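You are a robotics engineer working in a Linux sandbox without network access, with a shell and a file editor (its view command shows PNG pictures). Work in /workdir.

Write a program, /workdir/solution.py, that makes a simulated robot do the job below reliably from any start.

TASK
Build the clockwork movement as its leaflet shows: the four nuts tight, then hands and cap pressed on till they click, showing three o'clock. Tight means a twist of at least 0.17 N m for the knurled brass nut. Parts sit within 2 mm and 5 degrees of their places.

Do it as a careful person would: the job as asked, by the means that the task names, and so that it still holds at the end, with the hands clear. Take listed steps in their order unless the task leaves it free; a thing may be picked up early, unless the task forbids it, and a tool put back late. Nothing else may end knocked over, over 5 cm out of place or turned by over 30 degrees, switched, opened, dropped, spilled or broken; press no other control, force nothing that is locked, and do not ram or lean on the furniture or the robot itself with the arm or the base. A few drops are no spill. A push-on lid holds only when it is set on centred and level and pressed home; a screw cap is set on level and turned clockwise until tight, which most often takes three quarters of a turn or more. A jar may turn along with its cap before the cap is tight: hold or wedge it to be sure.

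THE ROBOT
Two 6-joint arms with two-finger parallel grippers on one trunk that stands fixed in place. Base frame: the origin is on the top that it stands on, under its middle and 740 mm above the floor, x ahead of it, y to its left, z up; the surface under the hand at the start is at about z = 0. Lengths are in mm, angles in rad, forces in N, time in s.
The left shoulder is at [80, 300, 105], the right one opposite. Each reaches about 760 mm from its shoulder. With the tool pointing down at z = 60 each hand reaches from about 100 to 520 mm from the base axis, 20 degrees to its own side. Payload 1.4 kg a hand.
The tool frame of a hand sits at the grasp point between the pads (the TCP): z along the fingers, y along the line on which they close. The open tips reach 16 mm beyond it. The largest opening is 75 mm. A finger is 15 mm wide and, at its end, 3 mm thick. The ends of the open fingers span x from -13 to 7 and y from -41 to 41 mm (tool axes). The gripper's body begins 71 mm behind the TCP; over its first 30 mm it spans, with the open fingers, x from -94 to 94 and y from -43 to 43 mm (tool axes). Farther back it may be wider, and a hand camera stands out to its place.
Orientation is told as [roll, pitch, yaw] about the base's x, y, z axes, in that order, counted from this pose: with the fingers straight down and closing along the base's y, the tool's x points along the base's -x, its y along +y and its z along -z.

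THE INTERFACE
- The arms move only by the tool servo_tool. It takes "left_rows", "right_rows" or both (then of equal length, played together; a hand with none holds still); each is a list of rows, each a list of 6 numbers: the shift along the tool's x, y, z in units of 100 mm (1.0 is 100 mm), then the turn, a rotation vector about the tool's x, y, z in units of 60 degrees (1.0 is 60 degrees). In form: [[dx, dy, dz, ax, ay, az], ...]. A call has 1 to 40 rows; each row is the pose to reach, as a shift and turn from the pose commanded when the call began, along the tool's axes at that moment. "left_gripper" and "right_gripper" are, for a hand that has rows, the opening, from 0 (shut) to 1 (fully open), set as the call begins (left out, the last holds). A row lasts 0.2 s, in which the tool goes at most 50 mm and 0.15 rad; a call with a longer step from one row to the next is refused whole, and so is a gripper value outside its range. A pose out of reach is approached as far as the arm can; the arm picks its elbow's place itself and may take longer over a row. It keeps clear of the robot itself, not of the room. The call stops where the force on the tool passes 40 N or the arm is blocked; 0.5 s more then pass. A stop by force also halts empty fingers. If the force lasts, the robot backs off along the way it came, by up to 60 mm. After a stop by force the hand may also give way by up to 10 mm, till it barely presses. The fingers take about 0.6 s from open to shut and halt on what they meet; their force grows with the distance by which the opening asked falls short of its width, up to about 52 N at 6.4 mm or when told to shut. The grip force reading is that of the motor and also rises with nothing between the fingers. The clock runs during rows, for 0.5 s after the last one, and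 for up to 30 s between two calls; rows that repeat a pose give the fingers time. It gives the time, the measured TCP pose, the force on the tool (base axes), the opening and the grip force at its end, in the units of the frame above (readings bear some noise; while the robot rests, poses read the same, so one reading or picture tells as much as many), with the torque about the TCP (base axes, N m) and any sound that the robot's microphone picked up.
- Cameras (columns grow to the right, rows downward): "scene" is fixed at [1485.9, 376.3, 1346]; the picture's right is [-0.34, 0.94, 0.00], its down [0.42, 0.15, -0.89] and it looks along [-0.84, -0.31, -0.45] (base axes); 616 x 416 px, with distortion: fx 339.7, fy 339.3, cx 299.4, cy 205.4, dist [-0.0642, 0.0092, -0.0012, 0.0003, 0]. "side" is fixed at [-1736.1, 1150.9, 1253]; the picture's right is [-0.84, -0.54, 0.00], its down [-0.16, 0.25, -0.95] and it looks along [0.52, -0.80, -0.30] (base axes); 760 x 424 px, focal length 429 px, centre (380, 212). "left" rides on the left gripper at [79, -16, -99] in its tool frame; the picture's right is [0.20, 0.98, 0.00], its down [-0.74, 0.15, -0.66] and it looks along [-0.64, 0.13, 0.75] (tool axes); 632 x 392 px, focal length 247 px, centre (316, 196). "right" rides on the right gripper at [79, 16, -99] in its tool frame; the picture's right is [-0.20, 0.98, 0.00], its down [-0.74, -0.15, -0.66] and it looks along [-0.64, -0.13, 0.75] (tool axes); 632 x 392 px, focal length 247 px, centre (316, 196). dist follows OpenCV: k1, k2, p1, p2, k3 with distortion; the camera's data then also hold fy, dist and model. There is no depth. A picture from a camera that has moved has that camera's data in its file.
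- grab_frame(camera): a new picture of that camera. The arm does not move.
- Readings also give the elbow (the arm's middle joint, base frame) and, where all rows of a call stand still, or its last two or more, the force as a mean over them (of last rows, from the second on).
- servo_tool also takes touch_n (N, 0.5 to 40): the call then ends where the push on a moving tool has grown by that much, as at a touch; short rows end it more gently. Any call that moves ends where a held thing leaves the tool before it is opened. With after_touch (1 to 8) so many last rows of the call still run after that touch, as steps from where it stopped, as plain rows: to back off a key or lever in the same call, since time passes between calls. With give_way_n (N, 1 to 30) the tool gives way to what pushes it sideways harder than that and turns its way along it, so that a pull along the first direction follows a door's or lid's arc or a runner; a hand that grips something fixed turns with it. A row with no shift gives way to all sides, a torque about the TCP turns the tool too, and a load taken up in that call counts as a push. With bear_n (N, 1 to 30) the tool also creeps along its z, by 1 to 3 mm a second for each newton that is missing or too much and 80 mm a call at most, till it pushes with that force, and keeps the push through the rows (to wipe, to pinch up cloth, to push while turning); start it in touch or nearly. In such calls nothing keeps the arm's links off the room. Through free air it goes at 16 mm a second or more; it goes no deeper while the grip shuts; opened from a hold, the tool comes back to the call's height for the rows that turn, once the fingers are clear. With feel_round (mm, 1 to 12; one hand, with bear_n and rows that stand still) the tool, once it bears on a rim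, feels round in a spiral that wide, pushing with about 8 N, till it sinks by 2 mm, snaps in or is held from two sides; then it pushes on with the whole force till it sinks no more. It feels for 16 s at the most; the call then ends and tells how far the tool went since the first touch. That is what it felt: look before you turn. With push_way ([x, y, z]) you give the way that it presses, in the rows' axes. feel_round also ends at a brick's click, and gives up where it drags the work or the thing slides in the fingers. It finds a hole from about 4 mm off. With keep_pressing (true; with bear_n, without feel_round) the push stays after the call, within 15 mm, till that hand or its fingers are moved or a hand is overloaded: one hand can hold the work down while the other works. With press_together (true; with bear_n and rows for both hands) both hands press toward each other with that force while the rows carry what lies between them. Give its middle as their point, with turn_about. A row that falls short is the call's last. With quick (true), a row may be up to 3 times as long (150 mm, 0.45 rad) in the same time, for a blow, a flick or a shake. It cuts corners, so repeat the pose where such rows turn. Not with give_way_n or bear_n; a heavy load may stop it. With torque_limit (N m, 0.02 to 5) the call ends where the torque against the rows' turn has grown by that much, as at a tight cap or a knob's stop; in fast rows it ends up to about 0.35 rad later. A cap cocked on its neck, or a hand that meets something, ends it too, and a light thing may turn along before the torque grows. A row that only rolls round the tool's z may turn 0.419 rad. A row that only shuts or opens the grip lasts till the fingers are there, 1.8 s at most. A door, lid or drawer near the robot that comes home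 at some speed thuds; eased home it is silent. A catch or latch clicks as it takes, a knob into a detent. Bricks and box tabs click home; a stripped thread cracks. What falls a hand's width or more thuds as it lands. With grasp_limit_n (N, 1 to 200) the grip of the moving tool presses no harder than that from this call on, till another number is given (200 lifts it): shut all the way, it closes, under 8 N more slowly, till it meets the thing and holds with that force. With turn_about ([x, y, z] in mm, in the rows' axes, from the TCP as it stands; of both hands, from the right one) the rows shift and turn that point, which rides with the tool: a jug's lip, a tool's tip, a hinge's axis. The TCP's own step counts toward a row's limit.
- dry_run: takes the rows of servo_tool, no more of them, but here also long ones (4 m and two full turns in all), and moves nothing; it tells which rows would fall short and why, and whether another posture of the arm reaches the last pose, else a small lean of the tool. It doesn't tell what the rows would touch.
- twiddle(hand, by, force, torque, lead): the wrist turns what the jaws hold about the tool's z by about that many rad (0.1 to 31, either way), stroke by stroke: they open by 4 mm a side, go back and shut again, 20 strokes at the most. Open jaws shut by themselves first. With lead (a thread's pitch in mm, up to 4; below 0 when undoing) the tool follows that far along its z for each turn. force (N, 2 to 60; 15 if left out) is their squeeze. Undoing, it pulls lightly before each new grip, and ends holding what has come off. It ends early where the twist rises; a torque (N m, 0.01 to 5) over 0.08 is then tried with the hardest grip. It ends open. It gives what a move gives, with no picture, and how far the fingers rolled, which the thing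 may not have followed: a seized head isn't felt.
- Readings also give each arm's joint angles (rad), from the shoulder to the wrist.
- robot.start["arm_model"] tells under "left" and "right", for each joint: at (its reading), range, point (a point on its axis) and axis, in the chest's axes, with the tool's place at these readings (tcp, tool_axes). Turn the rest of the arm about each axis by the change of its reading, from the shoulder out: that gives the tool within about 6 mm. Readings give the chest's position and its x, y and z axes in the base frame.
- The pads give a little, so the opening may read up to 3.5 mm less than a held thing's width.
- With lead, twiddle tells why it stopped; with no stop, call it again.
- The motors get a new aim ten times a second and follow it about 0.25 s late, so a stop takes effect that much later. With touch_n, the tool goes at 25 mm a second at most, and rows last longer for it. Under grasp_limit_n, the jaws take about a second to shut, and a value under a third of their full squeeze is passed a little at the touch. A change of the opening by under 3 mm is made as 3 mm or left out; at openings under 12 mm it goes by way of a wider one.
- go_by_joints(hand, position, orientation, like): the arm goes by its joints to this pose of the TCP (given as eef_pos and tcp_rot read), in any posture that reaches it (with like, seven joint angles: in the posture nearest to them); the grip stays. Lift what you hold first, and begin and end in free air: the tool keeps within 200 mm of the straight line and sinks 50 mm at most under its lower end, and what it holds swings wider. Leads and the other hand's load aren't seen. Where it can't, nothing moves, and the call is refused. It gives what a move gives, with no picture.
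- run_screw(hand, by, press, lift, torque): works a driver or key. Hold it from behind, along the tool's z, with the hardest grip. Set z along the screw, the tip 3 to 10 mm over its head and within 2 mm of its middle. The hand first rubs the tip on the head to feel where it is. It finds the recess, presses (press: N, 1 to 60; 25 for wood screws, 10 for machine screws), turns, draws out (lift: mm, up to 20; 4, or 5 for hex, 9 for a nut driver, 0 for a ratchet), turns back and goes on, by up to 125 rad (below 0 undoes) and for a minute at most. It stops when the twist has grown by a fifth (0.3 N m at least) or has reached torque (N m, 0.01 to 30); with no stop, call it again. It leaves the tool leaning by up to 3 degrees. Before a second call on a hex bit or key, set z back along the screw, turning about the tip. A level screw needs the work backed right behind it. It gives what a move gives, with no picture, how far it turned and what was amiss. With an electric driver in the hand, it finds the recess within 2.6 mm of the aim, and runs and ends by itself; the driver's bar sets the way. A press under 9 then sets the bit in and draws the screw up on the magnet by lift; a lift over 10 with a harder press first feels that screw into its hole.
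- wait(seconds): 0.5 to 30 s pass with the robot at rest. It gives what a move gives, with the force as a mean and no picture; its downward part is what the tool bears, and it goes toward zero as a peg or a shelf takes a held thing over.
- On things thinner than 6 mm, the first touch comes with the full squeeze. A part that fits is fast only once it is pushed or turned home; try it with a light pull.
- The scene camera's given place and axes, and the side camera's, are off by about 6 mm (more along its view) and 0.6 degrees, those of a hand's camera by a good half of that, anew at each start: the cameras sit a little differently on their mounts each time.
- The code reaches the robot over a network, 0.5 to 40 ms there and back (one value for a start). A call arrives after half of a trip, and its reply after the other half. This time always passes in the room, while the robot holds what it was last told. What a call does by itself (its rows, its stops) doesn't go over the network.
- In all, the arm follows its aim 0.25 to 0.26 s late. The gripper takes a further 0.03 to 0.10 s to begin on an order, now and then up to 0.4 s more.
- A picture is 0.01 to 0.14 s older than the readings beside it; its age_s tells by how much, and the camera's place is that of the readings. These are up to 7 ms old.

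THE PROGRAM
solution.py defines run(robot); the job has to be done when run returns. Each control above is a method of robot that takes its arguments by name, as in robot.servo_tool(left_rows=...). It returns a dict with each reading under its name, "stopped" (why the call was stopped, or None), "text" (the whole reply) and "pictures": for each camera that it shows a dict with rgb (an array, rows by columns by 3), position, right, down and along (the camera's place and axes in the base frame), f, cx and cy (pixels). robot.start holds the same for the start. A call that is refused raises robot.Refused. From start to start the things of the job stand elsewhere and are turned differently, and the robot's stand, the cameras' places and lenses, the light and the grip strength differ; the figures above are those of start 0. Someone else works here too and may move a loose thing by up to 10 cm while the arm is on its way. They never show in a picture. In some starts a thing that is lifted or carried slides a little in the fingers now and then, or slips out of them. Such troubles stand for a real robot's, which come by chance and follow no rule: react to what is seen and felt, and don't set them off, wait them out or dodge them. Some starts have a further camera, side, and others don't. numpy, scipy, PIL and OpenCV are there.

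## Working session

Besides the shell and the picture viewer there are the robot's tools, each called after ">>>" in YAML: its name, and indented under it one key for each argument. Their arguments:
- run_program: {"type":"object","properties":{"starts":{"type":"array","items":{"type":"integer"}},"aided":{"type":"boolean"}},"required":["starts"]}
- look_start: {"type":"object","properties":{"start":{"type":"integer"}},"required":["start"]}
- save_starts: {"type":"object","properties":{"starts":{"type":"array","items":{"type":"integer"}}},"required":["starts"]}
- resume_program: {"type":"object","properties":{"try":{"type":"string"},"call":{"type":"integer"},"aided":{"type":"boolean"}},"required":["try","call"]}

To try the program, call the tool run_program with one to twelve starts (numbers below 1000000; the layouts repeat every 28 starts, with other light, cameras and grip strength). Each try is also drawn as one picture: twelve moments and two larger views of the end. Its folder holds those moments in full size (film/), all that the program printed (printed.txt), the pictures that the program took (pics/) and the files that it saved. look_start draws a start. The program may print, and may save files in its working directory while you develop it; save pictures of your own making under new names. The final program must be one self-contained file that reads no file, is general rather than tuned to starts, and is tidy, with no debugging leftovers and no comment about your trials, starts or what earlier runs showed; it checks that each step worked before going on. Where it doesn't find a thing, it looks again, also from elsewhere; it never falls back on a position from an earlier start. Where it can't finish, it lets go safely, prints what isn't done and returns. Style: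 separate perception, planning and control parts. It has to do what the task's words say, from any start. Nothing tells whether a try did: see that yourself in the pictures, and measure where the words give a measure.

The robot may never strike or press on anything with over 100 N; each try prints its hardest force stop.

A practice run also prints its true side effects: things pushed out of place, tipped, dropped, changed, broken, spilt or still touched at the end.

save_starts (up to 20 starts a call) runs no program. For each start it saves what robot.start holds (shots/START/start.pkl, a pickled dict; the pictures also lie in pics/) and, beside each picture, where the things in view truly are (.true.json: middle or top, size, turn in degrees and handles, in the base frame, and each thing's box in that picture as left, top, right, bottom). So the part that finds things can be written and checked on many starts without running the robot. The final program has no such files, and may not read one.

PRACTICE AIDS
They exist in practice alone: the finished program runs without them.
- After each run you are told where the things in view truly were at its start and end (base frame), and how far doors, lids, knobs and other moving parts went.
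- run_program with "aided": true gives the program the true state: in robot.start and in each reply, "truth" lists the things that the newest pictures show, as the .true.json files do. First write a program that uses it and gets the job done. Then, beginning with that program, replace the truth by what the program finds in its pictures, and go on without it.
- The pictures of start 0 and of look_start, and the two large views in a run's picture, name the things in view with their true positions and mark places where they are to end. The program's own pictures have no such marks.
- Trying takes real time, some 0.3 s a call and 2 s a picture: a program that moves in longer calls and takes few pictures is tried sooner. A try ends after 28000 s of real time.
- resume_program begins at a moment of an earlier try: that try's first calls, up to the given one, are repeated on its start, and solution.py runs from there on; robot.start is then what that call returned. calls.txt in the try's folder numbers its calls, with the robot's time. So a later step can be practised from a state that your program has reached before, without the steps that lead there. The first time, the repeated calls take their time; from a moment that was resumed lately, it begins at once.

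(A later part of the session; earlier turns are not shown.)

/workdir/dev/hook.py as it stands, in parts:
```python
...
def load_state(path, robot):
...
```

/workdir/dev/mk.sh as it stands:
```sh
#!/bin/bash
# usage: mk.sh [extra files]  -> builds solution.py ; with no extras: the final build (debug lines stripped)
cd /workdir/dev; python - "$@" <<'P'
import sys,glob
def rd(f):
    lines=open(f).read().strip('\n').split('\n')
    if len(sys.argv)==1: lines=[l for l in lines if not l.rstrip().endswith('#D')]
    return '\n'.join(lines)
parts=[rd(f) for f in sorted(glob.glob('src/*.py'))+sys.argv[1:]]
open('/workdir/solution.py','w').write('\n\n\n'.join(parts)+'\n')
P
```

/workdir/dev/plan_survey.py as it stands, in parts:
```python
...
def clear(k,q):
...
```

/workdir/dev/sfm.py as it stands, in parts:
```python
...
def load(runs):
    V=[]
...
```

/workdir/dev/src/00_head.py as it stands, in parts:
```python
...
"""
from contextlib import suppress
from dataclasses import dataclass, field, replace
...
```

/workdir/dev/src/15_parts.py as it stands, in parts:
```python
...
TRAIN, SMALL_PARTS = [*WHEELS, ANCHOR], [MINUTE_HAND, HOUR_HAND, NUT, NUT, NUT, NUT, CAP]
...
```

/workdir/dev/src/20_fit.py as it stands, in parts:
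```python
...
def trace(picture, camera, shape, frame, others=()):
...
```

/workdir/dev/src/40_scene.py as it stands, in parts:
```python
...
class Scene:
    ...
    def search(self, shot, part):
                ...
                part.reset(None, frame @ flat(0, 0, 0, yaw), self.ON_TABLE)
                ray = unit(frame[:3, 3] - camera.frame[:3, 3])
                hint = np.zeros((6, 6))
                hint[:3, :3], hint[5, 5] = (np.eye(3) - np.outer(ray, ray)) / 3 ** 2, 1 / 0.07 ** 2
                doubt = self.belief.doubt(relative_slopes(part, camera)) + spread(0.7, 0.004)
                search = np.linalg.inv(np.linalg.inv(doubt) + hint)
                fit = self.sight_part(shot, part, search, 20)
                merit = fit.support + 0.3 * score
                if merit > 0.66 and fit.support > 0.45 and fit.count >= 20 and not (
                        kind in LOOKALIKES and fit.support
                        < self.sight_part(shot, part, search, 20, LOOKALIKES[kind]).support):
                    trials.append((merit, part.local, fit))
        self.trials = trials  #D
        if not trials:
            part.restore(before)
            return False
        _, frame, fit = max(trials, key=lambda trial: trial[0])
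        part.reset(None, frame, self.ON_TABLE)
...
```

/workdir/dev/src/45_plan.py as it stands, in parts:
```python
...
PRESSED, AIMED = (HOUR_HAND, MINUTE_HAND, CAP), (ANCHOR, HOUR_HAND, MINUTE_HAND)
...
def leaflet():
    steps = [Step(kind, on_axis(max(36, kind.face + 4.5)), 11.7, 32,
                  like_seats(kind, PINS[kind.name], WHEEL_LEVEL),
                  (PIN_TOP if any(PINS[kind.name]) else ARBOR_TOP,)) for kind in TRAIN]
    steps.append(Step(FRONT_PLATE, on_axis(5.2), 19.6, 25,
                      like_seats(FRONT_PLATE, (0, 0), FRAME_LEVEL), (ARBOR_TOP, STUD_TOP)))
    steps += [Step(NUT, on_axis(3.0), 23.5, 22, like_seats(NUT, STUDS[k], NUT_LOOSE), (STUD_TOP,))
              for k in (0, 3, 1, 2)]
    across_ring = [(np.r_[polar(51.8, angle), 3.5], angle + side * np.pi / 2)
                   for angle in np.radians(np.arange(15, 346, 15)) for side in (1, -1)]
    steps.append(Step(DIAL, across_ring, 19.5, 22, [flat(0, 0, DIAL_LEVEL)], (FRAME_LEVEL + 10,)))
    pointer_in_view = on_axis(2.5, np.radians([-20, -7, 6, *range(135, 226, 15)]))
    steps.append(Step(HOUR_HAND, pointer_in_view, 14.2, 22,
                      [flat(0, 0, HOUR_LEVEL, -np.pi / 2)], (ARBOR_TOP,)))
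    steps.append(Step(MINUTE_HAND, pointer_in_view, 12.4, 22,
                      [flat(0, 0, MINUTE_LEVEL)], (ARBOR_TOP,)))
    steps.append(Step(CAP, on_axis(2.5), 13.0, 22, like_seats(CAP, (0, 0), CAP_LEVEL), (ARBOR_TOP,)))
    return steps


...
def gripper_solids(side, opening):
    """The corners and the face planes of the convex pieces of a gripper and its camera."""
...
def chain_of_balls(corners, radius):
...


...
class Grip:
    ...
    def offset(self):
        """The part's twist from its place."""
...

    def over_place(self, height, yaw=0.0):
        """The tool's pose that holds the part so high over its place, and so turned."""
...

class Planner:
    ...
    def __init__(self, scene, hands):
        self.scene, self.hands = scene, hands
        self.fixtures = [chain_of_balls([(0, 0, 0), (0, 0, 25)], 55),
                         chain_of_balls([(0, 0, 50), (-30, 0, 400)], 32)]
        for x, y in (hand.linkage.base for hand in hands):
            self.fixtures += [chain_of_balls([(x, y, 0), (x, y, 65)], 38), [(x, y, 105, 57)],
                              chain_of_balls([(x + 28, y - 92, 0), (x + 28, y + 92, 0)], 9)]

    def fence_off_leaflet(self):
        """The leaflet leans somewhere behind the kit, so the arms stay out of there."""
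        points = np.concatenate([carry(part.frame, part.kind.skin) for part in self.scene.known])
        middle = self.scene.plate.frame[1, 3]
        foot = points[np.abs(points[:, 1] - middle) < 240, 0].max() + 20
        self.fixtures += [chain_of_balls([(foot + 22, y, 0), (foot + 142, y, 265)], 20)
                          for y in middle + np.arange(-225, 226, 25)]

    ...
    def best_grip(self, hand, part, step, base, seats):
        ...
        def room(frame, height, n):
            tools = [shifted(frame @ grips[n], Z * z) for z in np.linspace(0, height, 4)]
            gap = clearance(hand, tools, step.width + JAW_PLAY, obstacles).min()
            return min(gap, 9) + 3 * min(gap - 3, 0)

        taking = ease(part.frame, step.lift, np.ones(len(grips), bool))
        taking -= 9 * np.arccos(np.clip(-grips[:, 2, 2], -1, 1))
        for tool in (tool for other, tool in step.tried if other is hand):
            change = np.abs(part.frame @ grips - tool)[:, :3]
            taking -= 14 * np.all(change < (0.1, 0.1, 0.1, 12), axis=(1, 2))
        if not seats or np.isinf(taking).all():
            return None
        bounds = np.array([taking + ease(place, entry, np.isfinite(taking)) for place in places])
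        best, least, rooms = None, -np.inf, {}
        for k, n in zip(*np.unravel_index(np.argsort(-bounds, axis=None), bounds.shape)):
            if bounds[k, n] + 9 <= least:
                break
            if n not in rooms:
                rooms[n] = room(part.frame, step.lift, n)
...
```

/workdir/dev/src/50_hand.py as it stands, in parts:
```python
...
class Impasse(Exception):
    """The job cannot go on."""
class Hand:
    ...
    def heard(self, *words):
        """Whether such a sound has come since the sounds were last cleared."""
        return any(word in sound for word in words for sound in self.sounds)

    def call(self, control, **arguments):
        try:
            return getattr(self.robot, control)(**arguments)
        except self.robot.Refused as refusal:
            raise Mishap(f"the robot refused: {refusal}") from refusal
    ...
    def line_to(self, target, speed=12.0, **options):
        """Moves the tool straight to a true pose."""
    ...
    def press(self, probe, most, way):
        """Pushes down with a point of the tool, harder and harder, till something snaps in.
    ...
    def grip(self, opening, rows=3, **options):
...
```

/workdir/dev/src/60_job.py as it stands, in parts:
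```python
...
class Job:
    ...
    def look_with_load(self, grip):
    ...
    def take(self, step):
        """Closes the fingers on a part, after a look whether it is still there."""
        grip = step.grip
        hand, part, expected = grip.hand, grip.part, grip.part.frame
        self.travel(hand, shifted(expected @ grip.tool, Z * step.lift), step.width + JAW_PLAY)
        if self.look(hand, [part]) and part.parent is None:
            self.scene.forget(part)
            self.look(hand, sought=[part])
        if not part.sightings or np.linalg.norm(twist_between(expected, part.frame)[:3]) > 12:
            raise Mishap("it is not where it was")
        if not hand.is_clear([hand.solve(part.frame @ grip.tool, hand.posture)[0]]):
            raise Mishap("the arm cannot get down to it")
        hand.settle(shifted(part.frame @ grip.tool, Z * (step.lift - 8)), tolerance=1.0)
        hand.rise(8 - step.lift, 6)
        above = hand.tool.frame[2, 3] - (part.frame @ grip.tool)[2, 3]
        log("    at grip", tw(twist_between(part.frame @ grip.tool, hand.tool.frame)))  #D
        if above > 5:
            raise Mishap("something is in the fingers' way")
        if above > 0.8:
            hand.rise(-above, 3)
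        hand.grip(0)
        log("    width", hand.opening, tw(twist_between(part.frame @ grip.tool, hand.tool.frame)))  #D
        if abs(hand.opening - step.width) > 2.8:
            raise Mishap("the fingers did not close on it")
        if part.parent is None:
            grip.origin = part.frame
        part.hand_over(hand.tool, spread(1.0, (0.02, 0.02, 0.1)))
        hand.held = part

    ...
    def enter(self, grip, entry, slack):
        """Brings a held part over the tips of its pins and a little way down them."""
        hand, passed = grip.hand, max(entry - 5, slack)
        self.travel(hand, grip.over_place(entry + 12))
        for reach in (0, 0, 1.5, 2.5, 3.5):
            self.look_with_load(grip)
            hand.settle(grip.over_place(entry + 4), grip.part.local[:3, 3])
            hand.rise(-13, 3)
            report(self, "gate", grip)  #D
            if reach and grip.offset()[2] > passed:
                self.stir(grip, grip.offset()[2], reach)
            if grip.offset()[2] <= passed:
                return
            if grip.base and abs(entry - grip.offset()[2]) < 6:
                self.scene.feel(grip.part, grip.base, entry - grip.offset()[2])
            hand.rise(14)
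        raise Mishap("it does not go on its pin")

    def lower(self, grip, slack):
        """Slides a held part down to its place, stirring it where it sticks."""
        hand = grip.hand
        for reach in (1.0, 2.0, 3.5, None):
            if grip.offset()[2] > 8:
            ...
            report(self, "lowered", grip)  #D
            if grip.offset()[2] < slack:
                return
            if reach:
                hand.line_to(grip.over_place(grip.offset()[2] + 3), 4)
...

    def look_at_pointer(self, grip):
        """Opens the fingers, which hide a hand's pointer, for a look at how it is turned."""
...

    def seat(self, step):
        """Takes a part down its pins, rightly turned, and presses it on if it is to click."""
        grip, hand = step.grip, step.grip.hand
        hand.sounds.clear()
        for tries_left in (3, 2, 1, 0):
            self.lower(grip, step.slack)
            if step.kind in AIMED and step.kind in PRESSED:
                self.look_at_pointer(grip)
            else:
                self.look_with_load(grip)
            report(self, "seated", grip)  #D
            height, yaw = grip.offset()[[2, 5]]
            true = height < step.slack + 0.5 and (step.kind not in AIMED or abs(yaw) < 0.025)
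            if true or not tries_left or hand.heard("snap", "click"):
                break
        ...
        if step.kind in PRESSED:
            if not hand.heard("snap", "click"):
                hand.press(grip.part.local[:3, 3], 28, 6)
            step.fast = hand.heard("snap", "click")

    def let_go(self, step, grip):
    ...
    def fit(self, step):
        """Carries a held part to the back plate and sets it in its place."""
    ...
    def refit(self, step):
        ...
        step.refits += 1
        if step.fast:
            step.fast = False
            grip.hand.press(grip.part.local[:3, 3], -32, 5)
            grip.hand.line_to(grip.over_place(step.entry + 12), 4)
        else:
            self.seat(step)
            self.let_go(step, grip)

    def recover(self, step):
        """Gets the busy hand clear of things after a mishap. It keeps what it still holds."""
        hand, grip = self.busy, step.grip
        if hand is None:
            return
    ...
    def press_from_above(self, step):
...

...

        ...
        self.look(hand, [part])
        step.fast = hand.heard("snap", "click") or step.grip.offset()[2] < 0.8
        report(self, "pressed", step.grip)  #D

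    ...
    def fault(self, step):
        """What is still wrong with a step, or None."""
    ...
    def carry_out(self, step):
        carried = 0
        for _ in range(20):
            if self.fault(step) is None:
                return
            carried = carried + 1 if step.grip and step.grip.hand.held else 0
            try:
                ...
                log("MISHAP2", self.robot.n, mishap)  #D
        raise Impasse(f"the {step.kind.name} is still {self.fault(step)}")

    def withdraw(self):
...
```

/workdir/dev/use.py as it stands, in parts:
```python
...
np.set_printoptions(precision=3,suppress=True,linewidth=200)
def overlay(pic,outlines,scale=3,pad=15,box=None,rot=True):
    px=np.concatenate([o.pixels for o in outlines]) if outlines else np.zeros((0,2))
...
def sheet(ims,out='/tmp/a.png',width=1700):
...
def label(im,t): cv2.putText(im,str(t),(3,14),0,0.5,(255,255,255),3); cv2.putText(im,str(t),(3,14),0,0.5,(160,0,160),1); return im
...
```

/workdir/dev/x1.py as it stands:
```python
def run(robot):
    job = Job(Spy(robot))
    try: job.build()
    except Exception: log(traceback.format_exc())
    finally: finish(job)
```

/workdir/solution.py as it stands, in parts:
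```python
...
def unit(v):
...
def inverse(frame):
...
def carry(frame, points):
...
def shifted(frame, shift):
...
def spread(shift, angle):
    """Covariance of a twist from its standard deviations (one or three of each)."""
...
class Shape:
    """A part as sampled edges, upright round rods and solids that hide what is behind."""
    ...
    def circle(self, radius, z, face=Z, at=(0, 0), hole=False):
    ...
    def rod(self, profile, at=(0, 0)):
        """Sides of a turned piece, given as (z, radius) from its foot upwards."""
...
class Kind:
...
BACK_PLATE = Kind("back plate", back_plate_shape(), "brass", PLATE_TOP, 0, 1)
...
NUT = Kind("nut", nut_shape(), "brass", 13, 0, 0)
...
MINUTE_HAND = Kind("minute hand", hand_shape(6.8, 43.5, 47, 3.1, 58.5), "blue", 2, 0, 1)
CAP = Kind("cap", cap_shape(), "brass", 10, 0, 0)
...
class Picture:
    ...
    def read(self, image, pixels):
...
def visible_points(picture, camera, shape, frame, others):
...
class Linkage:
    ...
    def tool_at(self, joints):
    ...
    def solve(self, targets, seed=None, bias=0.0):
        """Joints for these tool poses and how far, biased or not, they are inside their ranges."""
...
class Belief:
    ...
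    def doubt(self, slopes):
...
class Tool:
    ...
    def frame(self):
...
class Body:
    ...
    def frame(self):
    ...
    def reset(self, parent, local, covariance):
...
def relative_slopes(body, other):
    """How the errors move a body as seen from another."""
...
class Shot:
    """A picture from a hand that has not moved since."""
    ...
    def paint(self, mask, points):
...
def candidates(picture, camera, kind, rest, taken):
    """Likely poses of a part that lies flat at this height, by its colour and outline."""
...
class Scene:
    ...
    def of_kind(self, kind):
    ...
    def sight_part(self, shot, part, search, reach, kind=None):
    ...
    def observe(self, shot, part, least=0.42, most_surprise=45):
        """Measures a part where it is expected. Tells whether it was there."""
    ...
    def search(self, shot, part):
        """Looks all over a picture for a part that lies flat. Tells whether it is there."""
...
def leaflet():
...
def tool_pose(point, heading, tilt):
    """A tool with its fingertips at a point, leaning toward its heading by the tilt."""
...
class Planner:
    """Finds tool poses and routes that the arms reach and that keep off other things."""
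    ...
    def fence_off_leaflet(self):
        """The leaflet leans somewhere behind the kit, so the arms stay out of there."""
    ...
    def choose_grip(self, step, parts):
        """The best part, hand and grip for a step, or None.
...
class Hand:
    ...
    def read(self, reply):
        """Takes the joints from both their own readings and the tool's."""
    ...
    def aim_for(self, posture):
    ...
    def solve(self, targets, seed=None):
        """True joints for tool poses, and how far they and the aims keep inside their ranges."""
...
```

View /tmp/a.png

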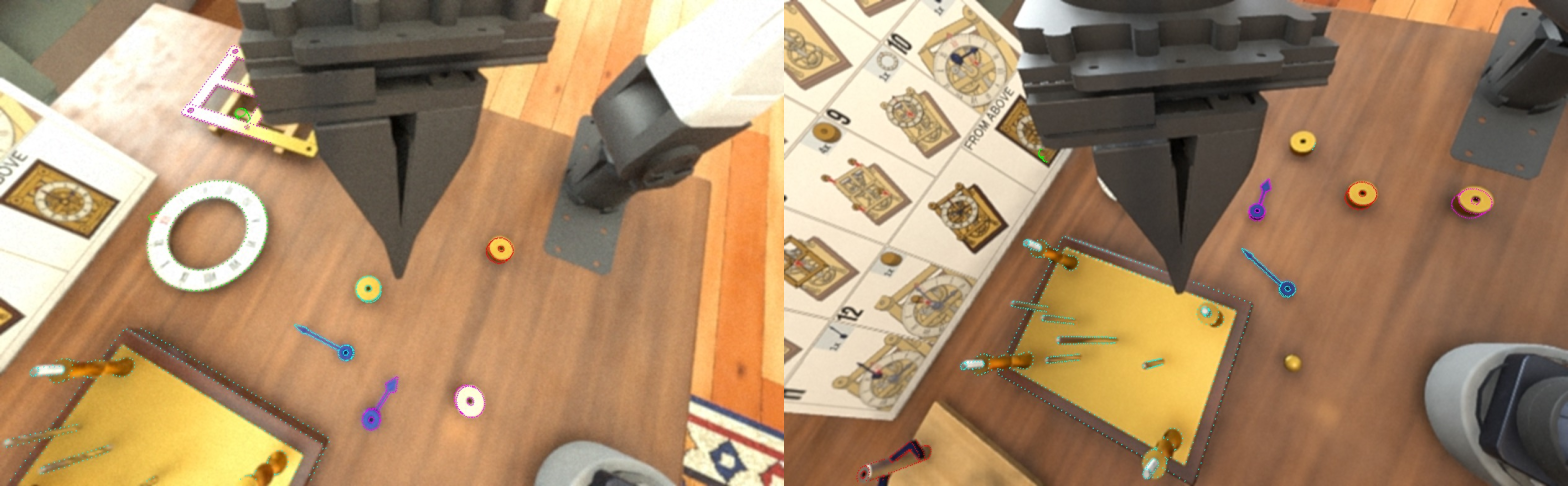

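```bash
cd /workdir/runs; for n in 205 206 208 209 210 211 212 213 214; do echo $n $(awk '/^hour hand/{p=1} /^cap/{p=0} p' 028_start$n/log.txt | grep -B3 -m2 -E "^ +gate" | grep held | grep -oE "look [0-9]+|(houhan|minhan) [0-9./]+" | tr '\n' ' '); done; python - <<'P'
import cv2,numpy as np
a=[cv2.imread(f)[130:560,400:900] for f in ('028_start206/o582.jpg','028_start206/o591.jpg')]+[cv2.resize(cv2.imread('028_start214/raw042_right.png')[::-1,::-1][272:312,390:436],(500,430),interpolation=cv2.INTER_CUBIC)]
cv2.imwrite('/tmp/a.png',np.hstack(a))
P
```

```text
205 look 476 minhan 0.85/132/10 houhan 0.74/61/1 look 509 minhan 0.74/36/2 houhan 0.81/94/4
206 look 546 minhan 0.00/0/0 houhan 0.74/60/2 look 582 minhan 0.80/36/1 houhan 0.71/103/6
208 look 509 minhan 0.66/97/18 houhan 0.77/55/3 look 542 minhan 0.77/35/7 houhan 0.68/106/1
209 look 628 minhan 0.00/0/0 houhan 0.78/68/3 look 662 minhan 0.85/37/1 houhan 0.64/107/10
210 look 504 minhan 0.73/133/5 houhan 0.71/57/1 look 538 minhan 0.69/34/2 houhan 0.82/106/1
211 look 620 minhan 0.65/132/5 houhan 0.67/62/1 look 653 minhan 0.73/38/1 houhan 0.73/107/3
212 look 454 minhan 0.85/73/1 houhan 0.70/64/0 look 485 minhan 0.76/36/2 houhan 0.72/103/2
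213 look 475 minhan 0.79/43/2 houhan 0.68/70/1 look 508 minhan 0.75/35/2 houhan 0.71/108/2
214 look 681 minhan 0.67/80/6 houhan 0.56/69/3 look 713 minhan 0.73/36/2 houhan 0.74/106/5
```

View /tmp/a.png

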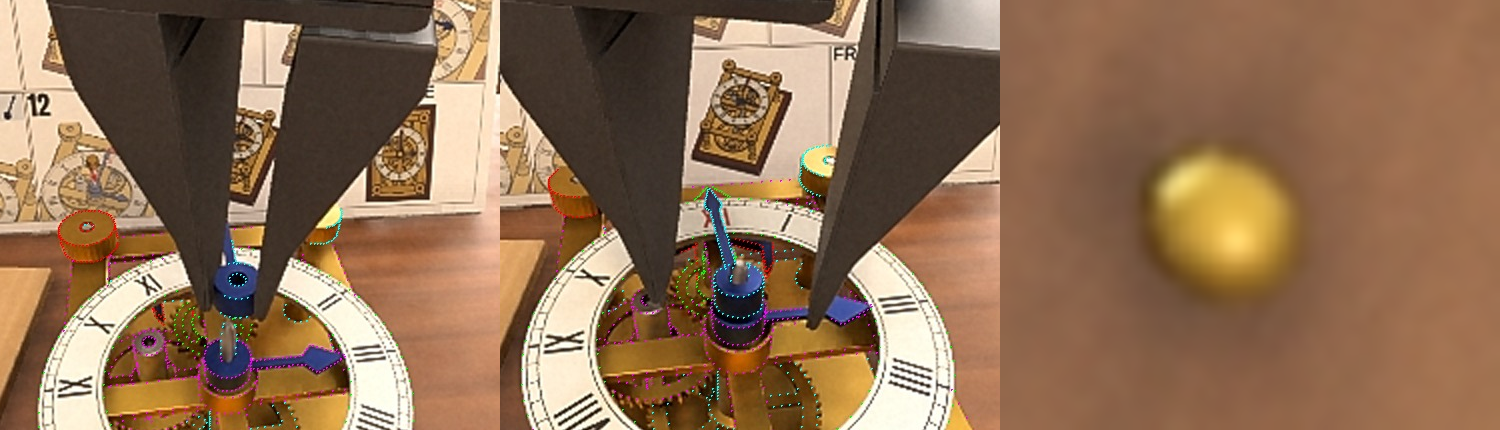

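```bash
cd /workdir/dev; ./mk.sh hook.py x1.py; cat > t18.py <<'P'
exec(open('/workdir/solution.py').read())
def log(*a): print(*a)
import copy
job = load_state('/workdir/runs/028_start206/ck_s11.pkl', None)
img = cv2.imread('/workdir/runs/028_start214/raw042_right.png')[..., ::-1]
for hand in job.hands:
  for kind, w in ((MINUTE_HAND, 12.1),):
    hand.opening = w
    shot = Shot(hand, dict(rgb=img, f=247, cx=316, cy=196))
    m = 1 if hand.side == 'left' else -1
    for tilt in (0, 0.16, 0.32):
        out = []
        for h in [*range(-45, 46, 5), 135, 180, 225]:
            fr = hand.tool.frame @ inverse(tool_pose(Z * 2.5, np.radians(h) * m, tilt))
            pts, _ = visible_points(shot.picture, hand.camera.frame, kind.shape, fr, [])
            r = np.linalg.norm(carry(inverse(fr), pts)[:, :2], axis=1)
            out.append('%d:%d' % (h, (r > 15).sum()))
        print(hand.side, tilt, *out)
job = load_state('/workdir/runs/028_start214/pre042.pkl', None); hand = job.hands[1]
shot = Shot(hand, dict(rgb=img, f=247, cx=316, cy=196)); sc = job.scene; cap = sc.of_kind(CAP)[0]
old = sc.sight_part
def sp(shot, part, search, reach, kind=None):
    f = old(shot, part, search, reach, kind); print((kind or part.kind).name, part.frame[:3, 3].round(), round(f.support, 2), f.count); return f
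sc.sight_part = sp
print([(round(s, 2), f[:2, 3]) for s, f in candidates(shot.picture, hand.camera.frame, CAP, 0, np.zeros((392, 632), np.uint8))])
sc.search(shot, cap)
P
python t18.py
```

```text
left 0 -45:0 -40:0 -35:0 -30:1 -25:3 -20:8 -15:26 -10:54 -5:60 0:31 5:10 10:3 15:0 20:0 25:0 30:13 35:35 40:48 45:53 135:60 180:60 225:60
left 0.16 -45:3 -40:0 -35:0 -30:0 -25:4 -20:10 -15:28 -10:56 -5:60 0:29 5:8 10:3 15:0 20:0 25:4 30:28 35:46 40:51 45:55 135:60 180:60 225:60
left 0.32 -45:18 -40:0 -35:0 -30:0 -25:3 -20:8 -15:31 -10:60 -5:60 0:28 5:8 10:2 15:0 20:2 25:24 30:44 35:49 40:53 45:56 135:60 180:60 225:60
right 0 -45:0 -40:0 -35:0 -30:1 -25:3 -20:8 -15:26 -10:54 -5:60 0:35 5:11 10:4 15:0 20:0 25:0 30:0 35:23 40:44 45:51 135:60 180:60 225:60
right 0.16 -45:0 -40:0 -35:0 -30:0 -25:3 -20:8 -15:27 -10:56 -5:60 0:31 5:9 10:3 15:0 20:0 25:0 30:16 35:40 40:49 45:53 135:60 180:60 225:60
right 0.32 -45:10 -40:0 -35:0 -30:0 -25:3 -20:9 -15:31 -10:58 -5:60 0:31 5:9 10:3 15:0 20:0 25:13 30:38 35:47 40:51 45:55 135:60 180:60 225:60
[(np.float64(0.71), array([143.25,  44.17])), (np.float64(0.66), array([401.25, 200.17])), (np.float64(0.61), array([417.75,  74.17])), (np.float64(0.6), array([390.75, 192.67])), (np.float64(0.51), array([  74.25, -150.83]))]
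cap [143.  44.   0.] 0.41 60
cap [517. 106.   0.] 0.48 68
cap [508. -26.   0.] 0.59 31
nut [508. -26.   0.] 0.58 34
cap [506.  80.   0.] 0.39 69
```

```bash
cd /workdir/dev; cat > t19.py <<'P'
exec(open('/workdir/solution.py').read())
def log(*a): print(*a)
TRUE={205:(183,-57),206:(243,-132),208:(156,-20),209:(96,41),210:(185,-70),211:(129,57),212:(137,50),213:(256,-77),214:(144,45)}
def variant(k, z=10.1, r=6.45):
    shape = Shape(1.2)
    shape.rod([(0, 6.75), (8.8, 6.75), (10.1, 6.45)]); shape.circle(6.75, 0, -Z)
    first = len(shape.edges); shape.circle(r, z)
    shape.edges[first:, 6:9] = shape.edges[first:, 9:] = unit(k * Z - shape.edges[first:, 6:9])
    return Kind('cap', shape, 'brass', 10, 0, 0)
V=[CAP, variant(0.3), variant(0.15, 10.5, 6.2)]
true=[];false=[]
for n,at in TRUE.items():
    for f in sorted(glob.glob('/workdir/runs/028_start%d/raw0[0-4]*_right.png'%n))[1:7]:
        job = load_state(f[:-16]+'pre'+f[-13:-10]+'.pkl', None); hand = job.hands[1]; sc = job.scene; cap = sc.of_kind(CAP)[0]
        cap.sightings=0
        shot = Shot(hand, dict(rgb=cv2.imread(f)[..., ::-1], f=247, cx=316, cy=196)); camera=hand.camera
        for p in sc.parts: sc.observe(shot,p) if p.sightings and p.kind is BACK_PLATE else 0
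        taken = np.zeros((392,632), np.uint8)
        for other in sc.known:
            if other.kind.colour == 'brass': shot.paint(taken, carry(other.frame, other.kind.skin))
        for score, frame in candidates(shot.picture, camera.frame, CAP, 0, taken):
            cap.reset(None, frame, sc.ON_TABLE); ray = unit(frame[:3, 3] - camera.frame[:3, 3]); hint = np.zeros((6, 6))
            hint[:3, :3], hint[5, 5] = (np.eye(3) - np.outer(ray, ray)) / 3 ** 2, 1 / 0.07 ** 2
            search = np.linalg.inv(np.linalg.inv(sc.belief.doubt(relative_slopes(cap, camera)) + spread(0.7, 0.004)) + hint)
            fits=[sc.sight_part(shot, cap, search, 20, k) for k in V+[NUT]]
            row=[n,*frame[:2,3].round(),round(score,2),*[round(x.support,2) for x in fits],fits[1].count]
            (true if np.linalg.norm(frame[:2,3]-at)<14 else false).append(row)
for r in true: print('T',*r)
for r in sorted(false,key=lambda r:-r[5]-0.3*r[3])[:22]:
    if r[5]>r[7]: print('F',*r)
P
python t19.py
```

```text
T 205 179.0 -62.0 0.6 0.56 0.51 0.49 0.29 53
T 205 184.0 -59.0 0.67 0.76 0.71 0.71 0.18 56
T 205 182.0 -56.0 0.51 0.77 0.77 0.84 0.22 48
T 205 182.0 -55.0 0.53 0.81 0.8 0.81 0.25 59
T 206 244.0 -131.0 0.6 0.74 0.74 0.73 0.23 58
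T 206 242.0 -129.0 0.55 0.65 0.62 0.59 0.33 30
T 208 155.0 -22.0 0.78 0.6 0.62 0.63 0.19 56
T 208 157.0 -20.0 0.69 0.44 0.44 0.41 0.21 61
T 208 157.0 -20.0 0.64 0.7 0.7 0.64 0.2 66
T 209 97.0 38.0 0.74 0.5 0.47 0.47 0.19 55
T 209 98.0 41.0 0.82 0.41 0.39 0.38 0.22 60
T 210 185.0 -79.0 0.66 0.57 0.53 0.48 0.3 53
T 210 187.0 -73.0 0.71 0.81 0.78 0.78 0.2 57
T 210 185.0 -69.0 0.62 0.6 0.6 0.65 0.22 56
T 210 185.0 -67.0 0.65 0.72 0.71 0.71 0.23 58
T 211 131.0 50.0 0.66 0.43 0.4 0.4 0.22 54
T 211 130.0 57.0 0.65 0.42 0.42 0.47 0.18 61
T 212 137.0 44.0 0.72 0.47 0.5 0.48 0.24 55
T 212 137.0 49.0 0.69 0.39 0.39 0.41 0.21 60
T 213 266.0 -86.0 0.6 0.46 0.39 0.38 0.37 54
T 213 254.0 -80.0 0.66 0.8 0.77 0.74 0.25 56
T 213 254.0 -78.0 0.59 0.62 0.62 0.63 0.18 62
T 213 254.0 -76.0 0.62 0.78 0.77 0.75 0.36 57
T 214 146.0 40.0 0.73 0.43 0.42 0.42 0.19 54
T 214 145.0 42.0 0.7 0.37 0.37 0.46 0.2 60
F 213 317.0 -182.0 0.52 0.81 0.81 0.79 0.34 17
F 214 338.0 -250.0 0.55 0.7 0.72 0.76 0.33 20
F 210 334.0 -271.0 0.28 0.71 0.79 0.78 0.37 18
F 206 269.0 -319.0 0.51 0.71 0.71 0.69 0.55 18
F 205 307.0 -200.0 0.44 0.71 0.71 0.74 0.4 17
F 213 286.0 -280.0 0.41 0.62 0.68 0.66 0.35 25
F 209 286.0 -197.0 0.54 0.62 0.64 0.63 0.48 30
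F 212 497.0 -188.0 0.34 0.68 0.69 0.65 0.47 24
F 206 266.0 -328.0 0.44 0.61 0.65 0.7 0.46 25
F 205 427.0 -188.0 0.29 0.48 0.69 0.67 0.18 17
F 205 311.0 -208.0 0.32 0.59 0.63 0.75 0.46 15
F 209 281.0 -205.0 0.61 0.51 0.51 0.63 0.49 35
F 210 518.0 111.0 0.33 0.52 0.56 0.57 0.35 53
F 211 386.0 -319.0 0.39 0.46 0.54 0.42 0.49 24
F 209 289.0 -311.0 0.54 0.53 0.49 0.54 0.28 17
F 214 517.0 102.0 0.32 0.48 0.55 0.55 0.34 53
F 205 323.0 -316.0 0.37 0.53 0.53 0.54 0.23 15
```

```bash
cd /workdir/dev; cat > t20.py <<'P'
s=open('t19.py').read(); u=open('use.py').read()
s=s.replace("            (true if","            if np.linalg.norm(frame[:2,3]-at)<14: IM.append(label(overlay(shot.picture,[trace(shot.picture,camera.frame,CAP.shape,fits[0].frame)],230,6),'%.2f'%fits[0].support))\n            (true if")
s=s.replace("true=[];false=[]",u[u.index('def overlay'):u.index('NAMES')]+"IM=[];true=[];false=[]\nTRUE={k:TRUE[k] for k in (208,209,211,214,205)}")
exec(s[:s.index("for r in true")]); sheet(IM)
P
python t20.py
```

```text
(no output)
```

View /tmp/a.png

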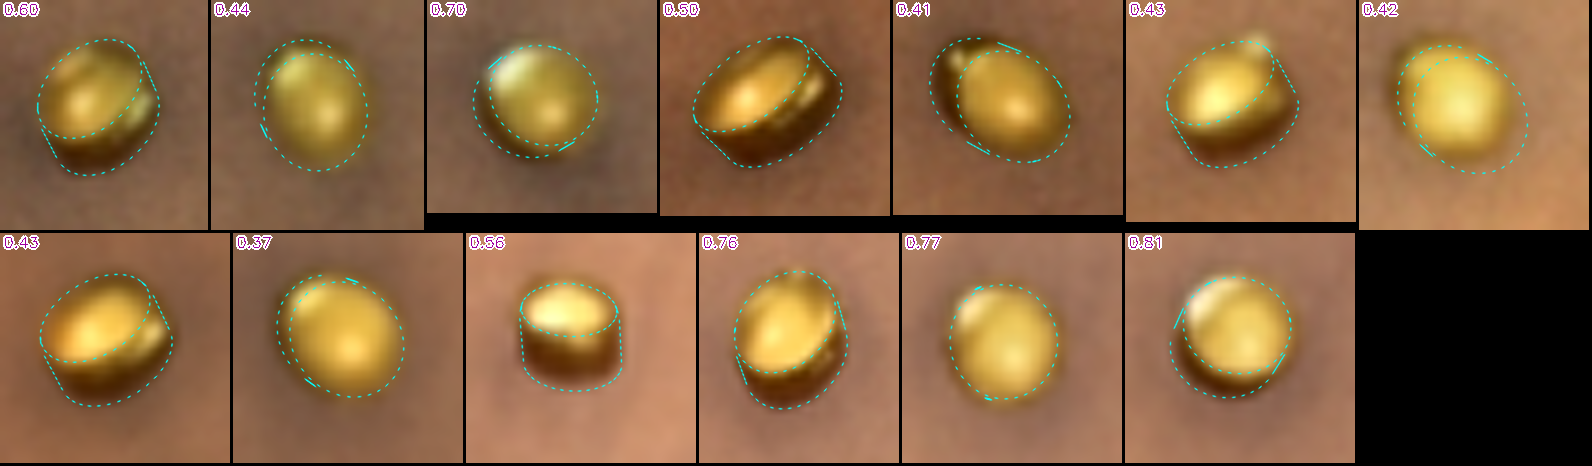

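```bash
cd /workdir/dev; cat > t21.py <<'P'
exec(open('/workdir/solution.py').read())
def log(*a): print(*a)
img = cv2.imread('/workdir/runs/028_start211/raw021_right.png')[..., ::-1]
job = load_state('/workdir/runs/028_start211/pre021.pkl', None); hand = job.hands[1]
shot = Shot(hand, dict(rgb=img, f=247, cx=316, cy=196)); sc = job.scene; cap = sc.of_kind(CAP)[0]
old = sc.sight_part
def sp(shot, part, search, reach, kind=None):
    f = old(shot, part, search, reach, kind); print((kind or part.kind).name, part.frame[:3, 3].round(), f.frame[:3,3].round(), round(f.support, 2), f.count); return f
sc.sight_part = sp
print([(p.kind.name,p.frame[:2,3].round().tolist()) for p in sc.known])
sc.search(shot, cap)
P
python t21.py; grep "look 21 " ../runs/028_start211/log.txt
```

```text
[('back plate', [335.0, 121.0]), ('front plate', [469.0, -247.0]), ('dial', [432.0, -71.0]), ('great wheel', [266.0, 314.0]), ('minute wheel', [360.0, 365.0]), ('small wheel', [365.0, 271.0]), ('escape wheel', [446.0, 367.0]), ('anchor', [460.0, 278.0]), ('minute hand', [246.0, -24.0]), ('hour hand', [200.0, 15.0]), ('nut', [260.0, -157.0]), ('nut', [148.0, -179.0]), ('nut', [252.0, -86.0]), ('nut', [128.0, -34.0])]
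cap [ 497. -181.    0.] [ 496. -180.   -0.] 0.39 69
    look 21 right bacpla 0.63/339/3|dia 0.73/178/4|minhan 0.81/129/4|houhan 0.79/114/3|nut 0.81/95/11|nut 0.71/96/16|+cap 0.60
```

```bash
cd /workdir/dev; python - <<'P'
def sub(f, a, b, n=1):
    s=open(f).read(); assert s.count(a)>=1, (f,a); open(f,'w').write(s.replace(a,b,n))
PL,J,S='src/45_plan.py','src/60_job.py','src/40_scene.py'
sub(PL, '''            self.fixtures += [chain_of_balls([(x, y, 0), (x, y, 65)], 38), [(x, y, 105, 57)],
                              chain_of_balls([(x + 28, y - 92, 0), (x + 28, y + 92, 0)], 9)]
''', '''            self.fixtures += [chain_of_balls([(x, y - 73, 36), (x, y + 73, 36)], 41),
                              chain_of_balls([(x + 28, y - 92, 0), (x + 28, y + 92, 0)], 9),
                              [(x, y, 108, 62)]]
''')
sub(PL, '''        points = np.concatenate([carry(part.frame, part.kind.skin) for part in self.scene.known])
''', '''        points = np.concatenate([carry(part.frame, part.kind.skin) for part in self.scene.known
                                 if part.kind not in SMALL_PARTS])
''')
sub(PL, '''            change = np.abs(part.frame @ grips - tool)[:, :3]
            taking -= 14 * np.all(change < (0.1, 0.1, 0.1, 12), axis=(1, 2))
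''', '''            change = part.frame @ grips - tool
            near = np.linalg.norm(change[:, :3, 3], axis=1) < 20
            taking -= near * (1 + 9 * np.exp(-(change[:, :3, :3] ** 2).sum((1, 2)) / 0.15))
''')
sub(PL, "np.radians([-20, -7, 6, *range(135, 226, 15)])", "np.radians([-13, -7, -2, *range(135, 226, 15)])")
s=open(J).read()
a=s.index('    def look_at_pointer'); b=s.index('    def seat(')
s=s[:a]+s[b:]; open(J,'w').write(s)
sub(J, '''            if step.kind in AIMED and step.kind in PRESSED:
                self.look_at_pointer(grip)
            else:
                self.look_with_load(grip)
''', '''            self.look_with_load(grip)
''')
sub(J, '''            if grip.offset()[2] < slack:
                return
''', '''            if grip.offset()[2] < slack or hand.clicked:
                return
''')
sub(J, 'if true or not tries_left or hand.heard("snap", "click"):', 'if true or not tries_left or hand.clicked:')
sub(J, '''            if not hand.heard("snap", "click"):
                hand.press(grip.part.local[:3, 3], 28, 6)
            step.fast = hand.heard("snap", "click")
''', '''            if not hand.clicked:
                hand.press(grip.part.local[:3, 3], 28, 6)
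            step.fast = hand.clicked
''')
sub(J, 'step.fast = hand.heard("snap", "click") or', 'step.fast = hand.clicked or')
sub(J, '''        grip, hand = step.grip, step.grip.hand
        hand.sounds.clear()
        for tries_left''', '''        grip, hand = step.grip, step.grip.hand
        for tries_left''')
sub(J, '''        hand.grip(0)
        log("    width"''', '''        hand.grip(0)
        hand.sounds.clear()
        log("    width"''')
sub(J, '''        if step.fast:
            step.fast = False
            grip.hand.press(grip.part.local[:3, 3], -32, 5)
            grip.hand.line_to(grip.over_place(step.entry + 12), 4)
        else:
            self.seat(step)
            self.let_go(step, grip)
''', '''        if step.fast:
            hand.press(grip.part.local[:3, 3], -32, 5)
            if hand.heard("pop"):
                step.fast = False
                hand.sounds.clear()
                hand.line_to(grip.over_place(step.entry + 12), 4)
                return
            hand.line_to(grip.over_place(0), 3)
        else:
            self.seat(step)
        self.let_go(step, grip)
''')
sub(J, '''        grip = step.grip
        self.take(step)
        step.refits''', '''        grip, hand = step.grip, step.grip.hand
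        self.take(step)
        step.refits''')
sub(J, '''        carried = 0
        for _ in range(20):
            if self.fault(step) is None:
                return
''', '''        carried, attempts = 0, Counter()
        while fault := self.fault(step):
            attempts[fault] += 1
            if attempts[fault] > (30 if fault == "not fitted" else 6):
                raise Impasse(f"the {step.kind.name} is still {fault}")
''')
sub(J, '''        raise Impasse(f"the {step.kind.name} is still {self.fault(step)}")
''', '')
sub('src/00_head.py','from contextlib','from collections import Counter\nfrom contextlib')
sub('src/50_hand.py', '''        return any(word in sound for word in words for sound in self.sounds)
''', '''        return any(word in sound for word in words for sound in self.sounds)

    @property
    def clicked(self):
        return self.heard("snap", "click")
''')
sub(S, '''                if merit > 0.66 and fit.support > 0.45 and fit.count >= 20 and not (
''', '''                likely = (fit.support + score > 1.02 if kind is CAP
                          else merit > 0.66 and fit.support > 0.45)
                if likely and fit.count >= 40 and not (
''')
P
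./mk.sh hook.py x1.py; cat t4.py | head -50
```

```text
from use import *
import time
NAMES={'back plate':'clock back plate','front plate':'clock front plate','dial':'clock dial','anchor':'blue steel anchor','nut':'knurled brass nut'}
st0=pickle.load(open('../shots/4/start.pkl','rb'))
class R: start=st0
def put(hand,q): hand.tool.joints=hand.tool.as_read(np.array(q,float)); hand.tool.loads=hand.linkage.loads(hand.tool.joints); hand.aim=hand.tool.joints.copy()
def world(n):
    job=Job(R); S=job.scene; T=truth(n); used=[]
    for p in S.parts:
        c=[t for t in T if t['name'].endswith(NAMES.get(p.kind.name,p.kind.name)) and not any(t is u for u in used)]
        if not c: continue
        t=c[0]; used.append(t); yaw=np.radians(t['yaw']+90*(p.kind is not HOUR_HAND))
        off={'anchor':11,'dial':-4.3,'hour hand':-17.2,'minute hand':-25.9}.get(p.kind.name,0)
        p.reset(None,flat(*t['centre'][:2],p.kind.rest,yaw)@flat(off,0,0),np.zeros((6,6))); p.sightings=1
    for h in job.hands: put(h,PARK)
    lf=[t for t in T if 'leaflet' in t['name']]; lf=lf[0]['centre'] if lf else ((624,45) if S.plate.frame[1,3]<80 else (574,95))
    L=np.concatenate([chain_of_balls([(lf[0]-96+13,y,0),(lf[0]-96+13+130,y,265)],8) for y in lf[1]+np.arange(-202,203,12)])
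    pins=[t['centre'] for t in T if t['name']=='wick pin'] or [(411,487)]
    W=np.concatenate([np.c_[np.linspace((*c[:2],0),(*c[:2],119),25),np.full(25,8)] for c in pins])
    return job,L,W
if __name__=='__main__':
  for n in map(int,sys.argv[1:]):
    job,L,W=world(n); S=job.scene; P=job.planner; bp=S.plate; P.fence_off_leaflet(); out=[]; t0=time.time(); gl=gw=50; spare=9
    def move(h,target,opening):
        global gl,gw,spare
        q=h.solve(target)[0] if np.ndim(target)==2 else target
        r=next(P.routes(h,q,opening)); spare=min(spare,P.spare); tools=h.linkage.tool_at(between([h.posture,*r],0.03))
        gl=min(gl,clearance(h,tools,opening,L).min() if 0 else gapto(h,tools,opening,L)); gw=min(gw,gapto(h,tools,opening,W)); put(h,q)
    def gapto(h,tools,opening,B): return clearance(h,pose(Z*500)@tools,opening,B+(0,0,500,0)).min()
    last=None
    for st in job.steps:
        parts=[p for p in S.of_kind(st.kind) if p.sightings and p.parent is None]
        if not parts: continue
        g=P.choose_grip(st,parts)
        if not g: out.append(st.kind.name+' NONE'); continue
        h=g.hand
        if last and last is not h: move(last,PARK,30)
        last=h; o=st.width+15
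        move(h,shifted(g.part.frame@g.tool,Z*st.lift),o); gw=min(gw,gapto(h,[g.part.frame@g.tool],o,W))
        g.part.reset(h.tool,inverse(g.tool),np.zeros((6,6))); h.held=g.part
        move(h,g.over_place(st.entry+11),st.width); h.held=None
        g.part.reset(g.base,g.seat,np.zeros((6,6)))
        w=g.note.split(); out.append('%s:%s%s %s/%s'%(st.kind.name[:2],w[0][0],'*'*(g.base is None),w[-5],w[-3]))
    print(n,'leaf %.0f wick %.0f spare %.0f'%(gl,gw,spare),'|'.join(out),'%.0fs'%(time.time()-t0),flush=True)
```

```bash
cd /workdir/dev; cat > t22.py <<'P'
exec(open('/workdir/solution.py').read())
def log(*a): print(*a)
p={'colx': 60.0, 'colr': 38.0, 'colz': 65.0, 'shx': 59.0, 'shz': 108.0, 'shr': 60.0, 'barx': 62.0, 'barl': 73.0, 'barz': 36.0, 'barr': 37.0, 'mx': 22.0, 'mr': 21.0, 'mtopx': -160.0, 'fr': 54.0, 'fz': 20.0, 'fx': -4.0, 'b0': -93.0, 'b1': -18.0, 'by': 49.0, 'bz': -51.0, 'c1': 101.0, 'cy0': -26.0, 'cy1': -13.0, 'cz0': -129.0, 'cz1': -96.0, 'f0': -44.0, 'f1': 11.0, 'fy': 36.0, 'fz1': -15.0}
def boxd(p,lo,hi):
    d=np.maximum(lo-p,p-hi); return np.linalg.norm(np.maximum(d,0),axis=-1)+np.minimum(d.max(-1),0)
def line(a,b,r,n): return np.c_[np.linspace(a,b,n),np.full(n,r)]
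def oracle(hand,tool):
    tool=hand.linkage.tool_at(hand.aim_for(hand.solve(tool)[0]))
    M=np.diag([1,1 if hand.side=='left' else -1,1,1.0]); O=[]
    for y in (300,-300): O+=[[(p['shx'],y,p['shz'],p['shr'])],line((p['barx'],y-p['barl'],p['barz']),(p['barx'],y+p['barl'],p['barz']),p['barr'],13)]
    O+=[line((p['mx'],0,50),(p['mtopx'],0,400),p['mr'],18),line((p['fx'],0,0),(p['fx'],0,p['fz']),p['fr'],2)]
    O=np.concatenate(O); q=carry(inverse(M@tool@M),O[:,:3])
    B=[((p['b0'],-p['by'],-200),(p['b1'],p['by'],p['bz'])),((20,p['cy0'],p['cz0']),(p['c1'],p['cy1'],p['cz1'])),((-64,-45,-71),(14,45,-52)),((p['f0'],-p['fy'],-55),(p['f1'],p['fy'],p['fz1']))]
    return min((boxd(q,np.array(lo),np.array(hi))-O[:,3]).min() for lo,hi in B)
for n in sys.argv[1:]:
    job=load_state('/workdir/runs/028_start%s/ck_s5.pkl'%n,None); P=Planner(job.scene,job.hands); P.fence_off_leaflet(); steps=leaflet(); out=[]
    for st in steps[6:]:
        parts=[q for q in job.scene.of_kind(st.kind) if q.parent is None and q.sightings]
        g=P.choose_grip(st,parts); w=g.note.split(); T=g.part.frame@g.tool
        out.append('%s%s %s%s r%s t%s s%s o%d'%(st.kind.name[:2],g.part.frame[:2,3].round().astype(int).tolist(),w[0][0],'*'*(g.base is None),w[-5],w[-3],w[-1],min(oracle(g.hand,T),oracle(g.hand,shifted(T,Z*22)))))
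        g.part.reset(job.plate,st.seats[0],np.zeros((6,6)))
    print(n,' | '.join(o for o in out if int(o.split('o')[-1])<25 or o[:2] in('ho','mi') or float(o.split(' s')[-1].split()[0])<10),flush=True)
P
(python t22.py 205 206 207 208 209 & python t22.py 210 211 212 213 214; wait)
```

```text
205 nu[121, -217] l r-4.3 t0.64 s-2.4 o9 | ho[224, -125] l r3.6 t0.24 s9.0 o119 | mi[139, 73] l r3.9 t0.08 s8.3 o34
210 nu[119, -152] l r9.0 t0.00 s16.1 o17 | nu[123, -234] r r-20.0 t-0.24 s-15.4 o10 | ho[273, -88] l r3.9 t0.08 s10.6 o136 | mi[233, -38] l r3.2 t0.08 s10.0 o93
206 ho[124, 22] l r3.7 t0.08 s10.4 o37 | mi[224, -17] l r3.1 t0.00 s9.0 o105
211 nu[147, -180] r r8.7 t0.16 s14.3 o23 | ho[198, 15] l r4.0 t0.08 s9.8 o96 | mi[244, -24] l r3.0 t0.08 s9.8 o100
207 nu[76, -110] l r8.0 t0.16 s14.2 o23 | nu[93, -20] l r7.6 t0.00 s14.5 o22 | ho[225, -112] l r3.8 t0.08 s10.4 o115 | mi[189, -65] l r3.9 t0.08 s10.2 o71
212 ho[236, -122] l r3.5 t0.08 s10.2 o90 | mi[171, -10] l r3.5 t0.08 s10.3 o40
208 ho[346, -138] r r4.0 t0.40 s8.4 o126 | mi[203, 38] l r1.8 t0.24 s7.5 o86
213 ho[252, -113] l r3.6 t0.08 s9.9 o146 | mi[213, -22] l r3.3 t0.08 s9.5 o88
209 ho[213, -118] l r3.3 t0.24 s8.7 o109 | mi[194, -53] l r3.5 t0.16 s9.1 o75
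214 nu[70, -158] r r7.7 t-0.24 s12.4 o12 | ho[235, -73] l r3.3 t0.00 s9.4 o114 | mi[176, -14] l r3.7 t0.08 s10.4 o52 | ca[509, -31] r r-83.7 t0.56 s-80.9 o310
```

```bash
cd /workdir/dev; cat > t23.py <<'P'
exec(open('use.py').read())
from scipy.optimize import least_squares
T,P,lab,why=pickle.load(open('/tmp/S.pkl','rb'))
keep=np.array(['other arm' not in w for w in why])&(np.abs(T[:,1,3])>150)&(T[:,2,3]<60); T,P,lab=T[keep],P[keep],lab[keep]
Ti=np.array([inverse(t) for t in T]); planes=gripper_solids('left',38)[1]
def line(a,b,r,n): return np.c_[np.linspace(a,b,n),np.full(n,r)]
x0=np.array([60,108,62, 60,73,36,41.])
def model(x):
    O=np.concatenate([np.r_[[(x[0],y,x[1],x[2])],line((x[3],y-x[4],x[5]),(x[3],y+x[4],x[5]),x[6],7)] for y in (300,-300)])
    q=np.einsum('nij,kj->nki',Ti[:,:3,:3],O[:,:3])+Ti[:,None,:3,3]
    return np.min([((q@f[:,:3].T+f[:,3]).max(-1)-O[:,3]).min(1) for f in planes],0)
def res(x): g=model(x); return np.r_[np.where(lab==0,g,np.minimum(g,0)),0.1*(x-x0)]
print((lab==0).sum(),np.percentile(model(x0)[lab==0],[0,5,25,50,75,95,100]))
r=least_squares(res,x0,loss='soft_l1',f_scale=3); print(r.x,np.percentile(model(r.x)[lab==0],[0,5,25,50,75,95,100]))
P
python t23.py; grep -E "^nut|MISHAP" ../runs/028_start205/log.txt
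```

```text
208 [-30.496 -26.63  -16.518  -8.348  -2.995   3.82    7.367]
[ 69.44  103.651  40.851  71.057  82.316  45.487  25.915] [-15.586 -11.456  -2.932   0.978   5.06   14.013  19.072]
nut left  room 8.3 tilt 0.16 score 14.9 [ 169. -169.   -0.]
nut left  room 8.4 tilt 0.32 score 13.3 [ 153. -108.    0.]
nut right  room 8.3 tilt 0.40 score 12.0 [ 266. -263.   -0.]
nut left  room 3.7 tilt 0.64 score 5.9 [ 121. -217.    0.]
MISHAP 379 nut the arm cannot get down to it
nut left  room 3.8 tilt 0.64 score 5.6 [ 121. -217.    0.]
```

```bash
cd /workdir/dev; python - <<'P'
def sub(f, a, b, n=1):
    s=open(f).read(); assert s.count(a)>=1, (f,a); open(f,'w').write(s.replace(a,b,n))
PL='src/45_plan.py'
sub(PL,"chain_of_balls([(x, y - 73, 36), (x, y + 73, 36)], 41)","chain_of_balls([(x + 5, y - 78, 40), (x + 5, y + 78, 40)], 35)")
sub(PL,"[(x, y, 108, 62)]]","[(x + 3, y, 105, 55)]]")
P
./mk.sh hook.py x1.py; (python t22.py 205 207 209 & python t22.py 210 211 214; wait) | cut -c1-120; rm -f ../runs/02[3-7]_*/o*.jpg; df -h /workdir | tail -1
```

```text
205 nu[121, -217] r r5.8 t-0.08 s9.7 o19 | ho[224, -125] l r3.6 t0.24 s9.0 o119 | mi[139, 73] l r3.9 t0.08 s8.3 o34
210 nu[119, -152] l r9.0 t0.00 s16.1 o17 | nu[123, -234] l r3.2 t0.72 s4.1 o-6 | ho[273, -88] l r3.9 t0.08 s10.6 o136 | 
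207 nu[76, -110] l r8.0 t0.16 s14.2 o23 | nu[93, -20] l r7.6 t0.00 s14.5 o22 | nu[171, -264] r r8.8 t0.16 s14.5 o8 | ho[
211 nu[147, -180] l r6.8 t0.16 s13.7 o-6 | ho[198, 15] l r4.0 t0.08 s9.8 o96 | mi[244, -24] l r3.0 t0.08 s9.8 o100
209 ho[213, -118] l r3.3 t0.24 s8.7 o109 | mi[194, -53] l r3.5 t0.16 s9.1 o75
214 nu[70, -158] l r9.0 t0.40 s13.0 o5 | ho[235, -73] l r3.3 t0.00 s9.4 o114 | mi[176, -14] l r3.7 t0.08 s10.4 o52 | ca[
/dev/vda        252G  3.4G   78G   5% /
```

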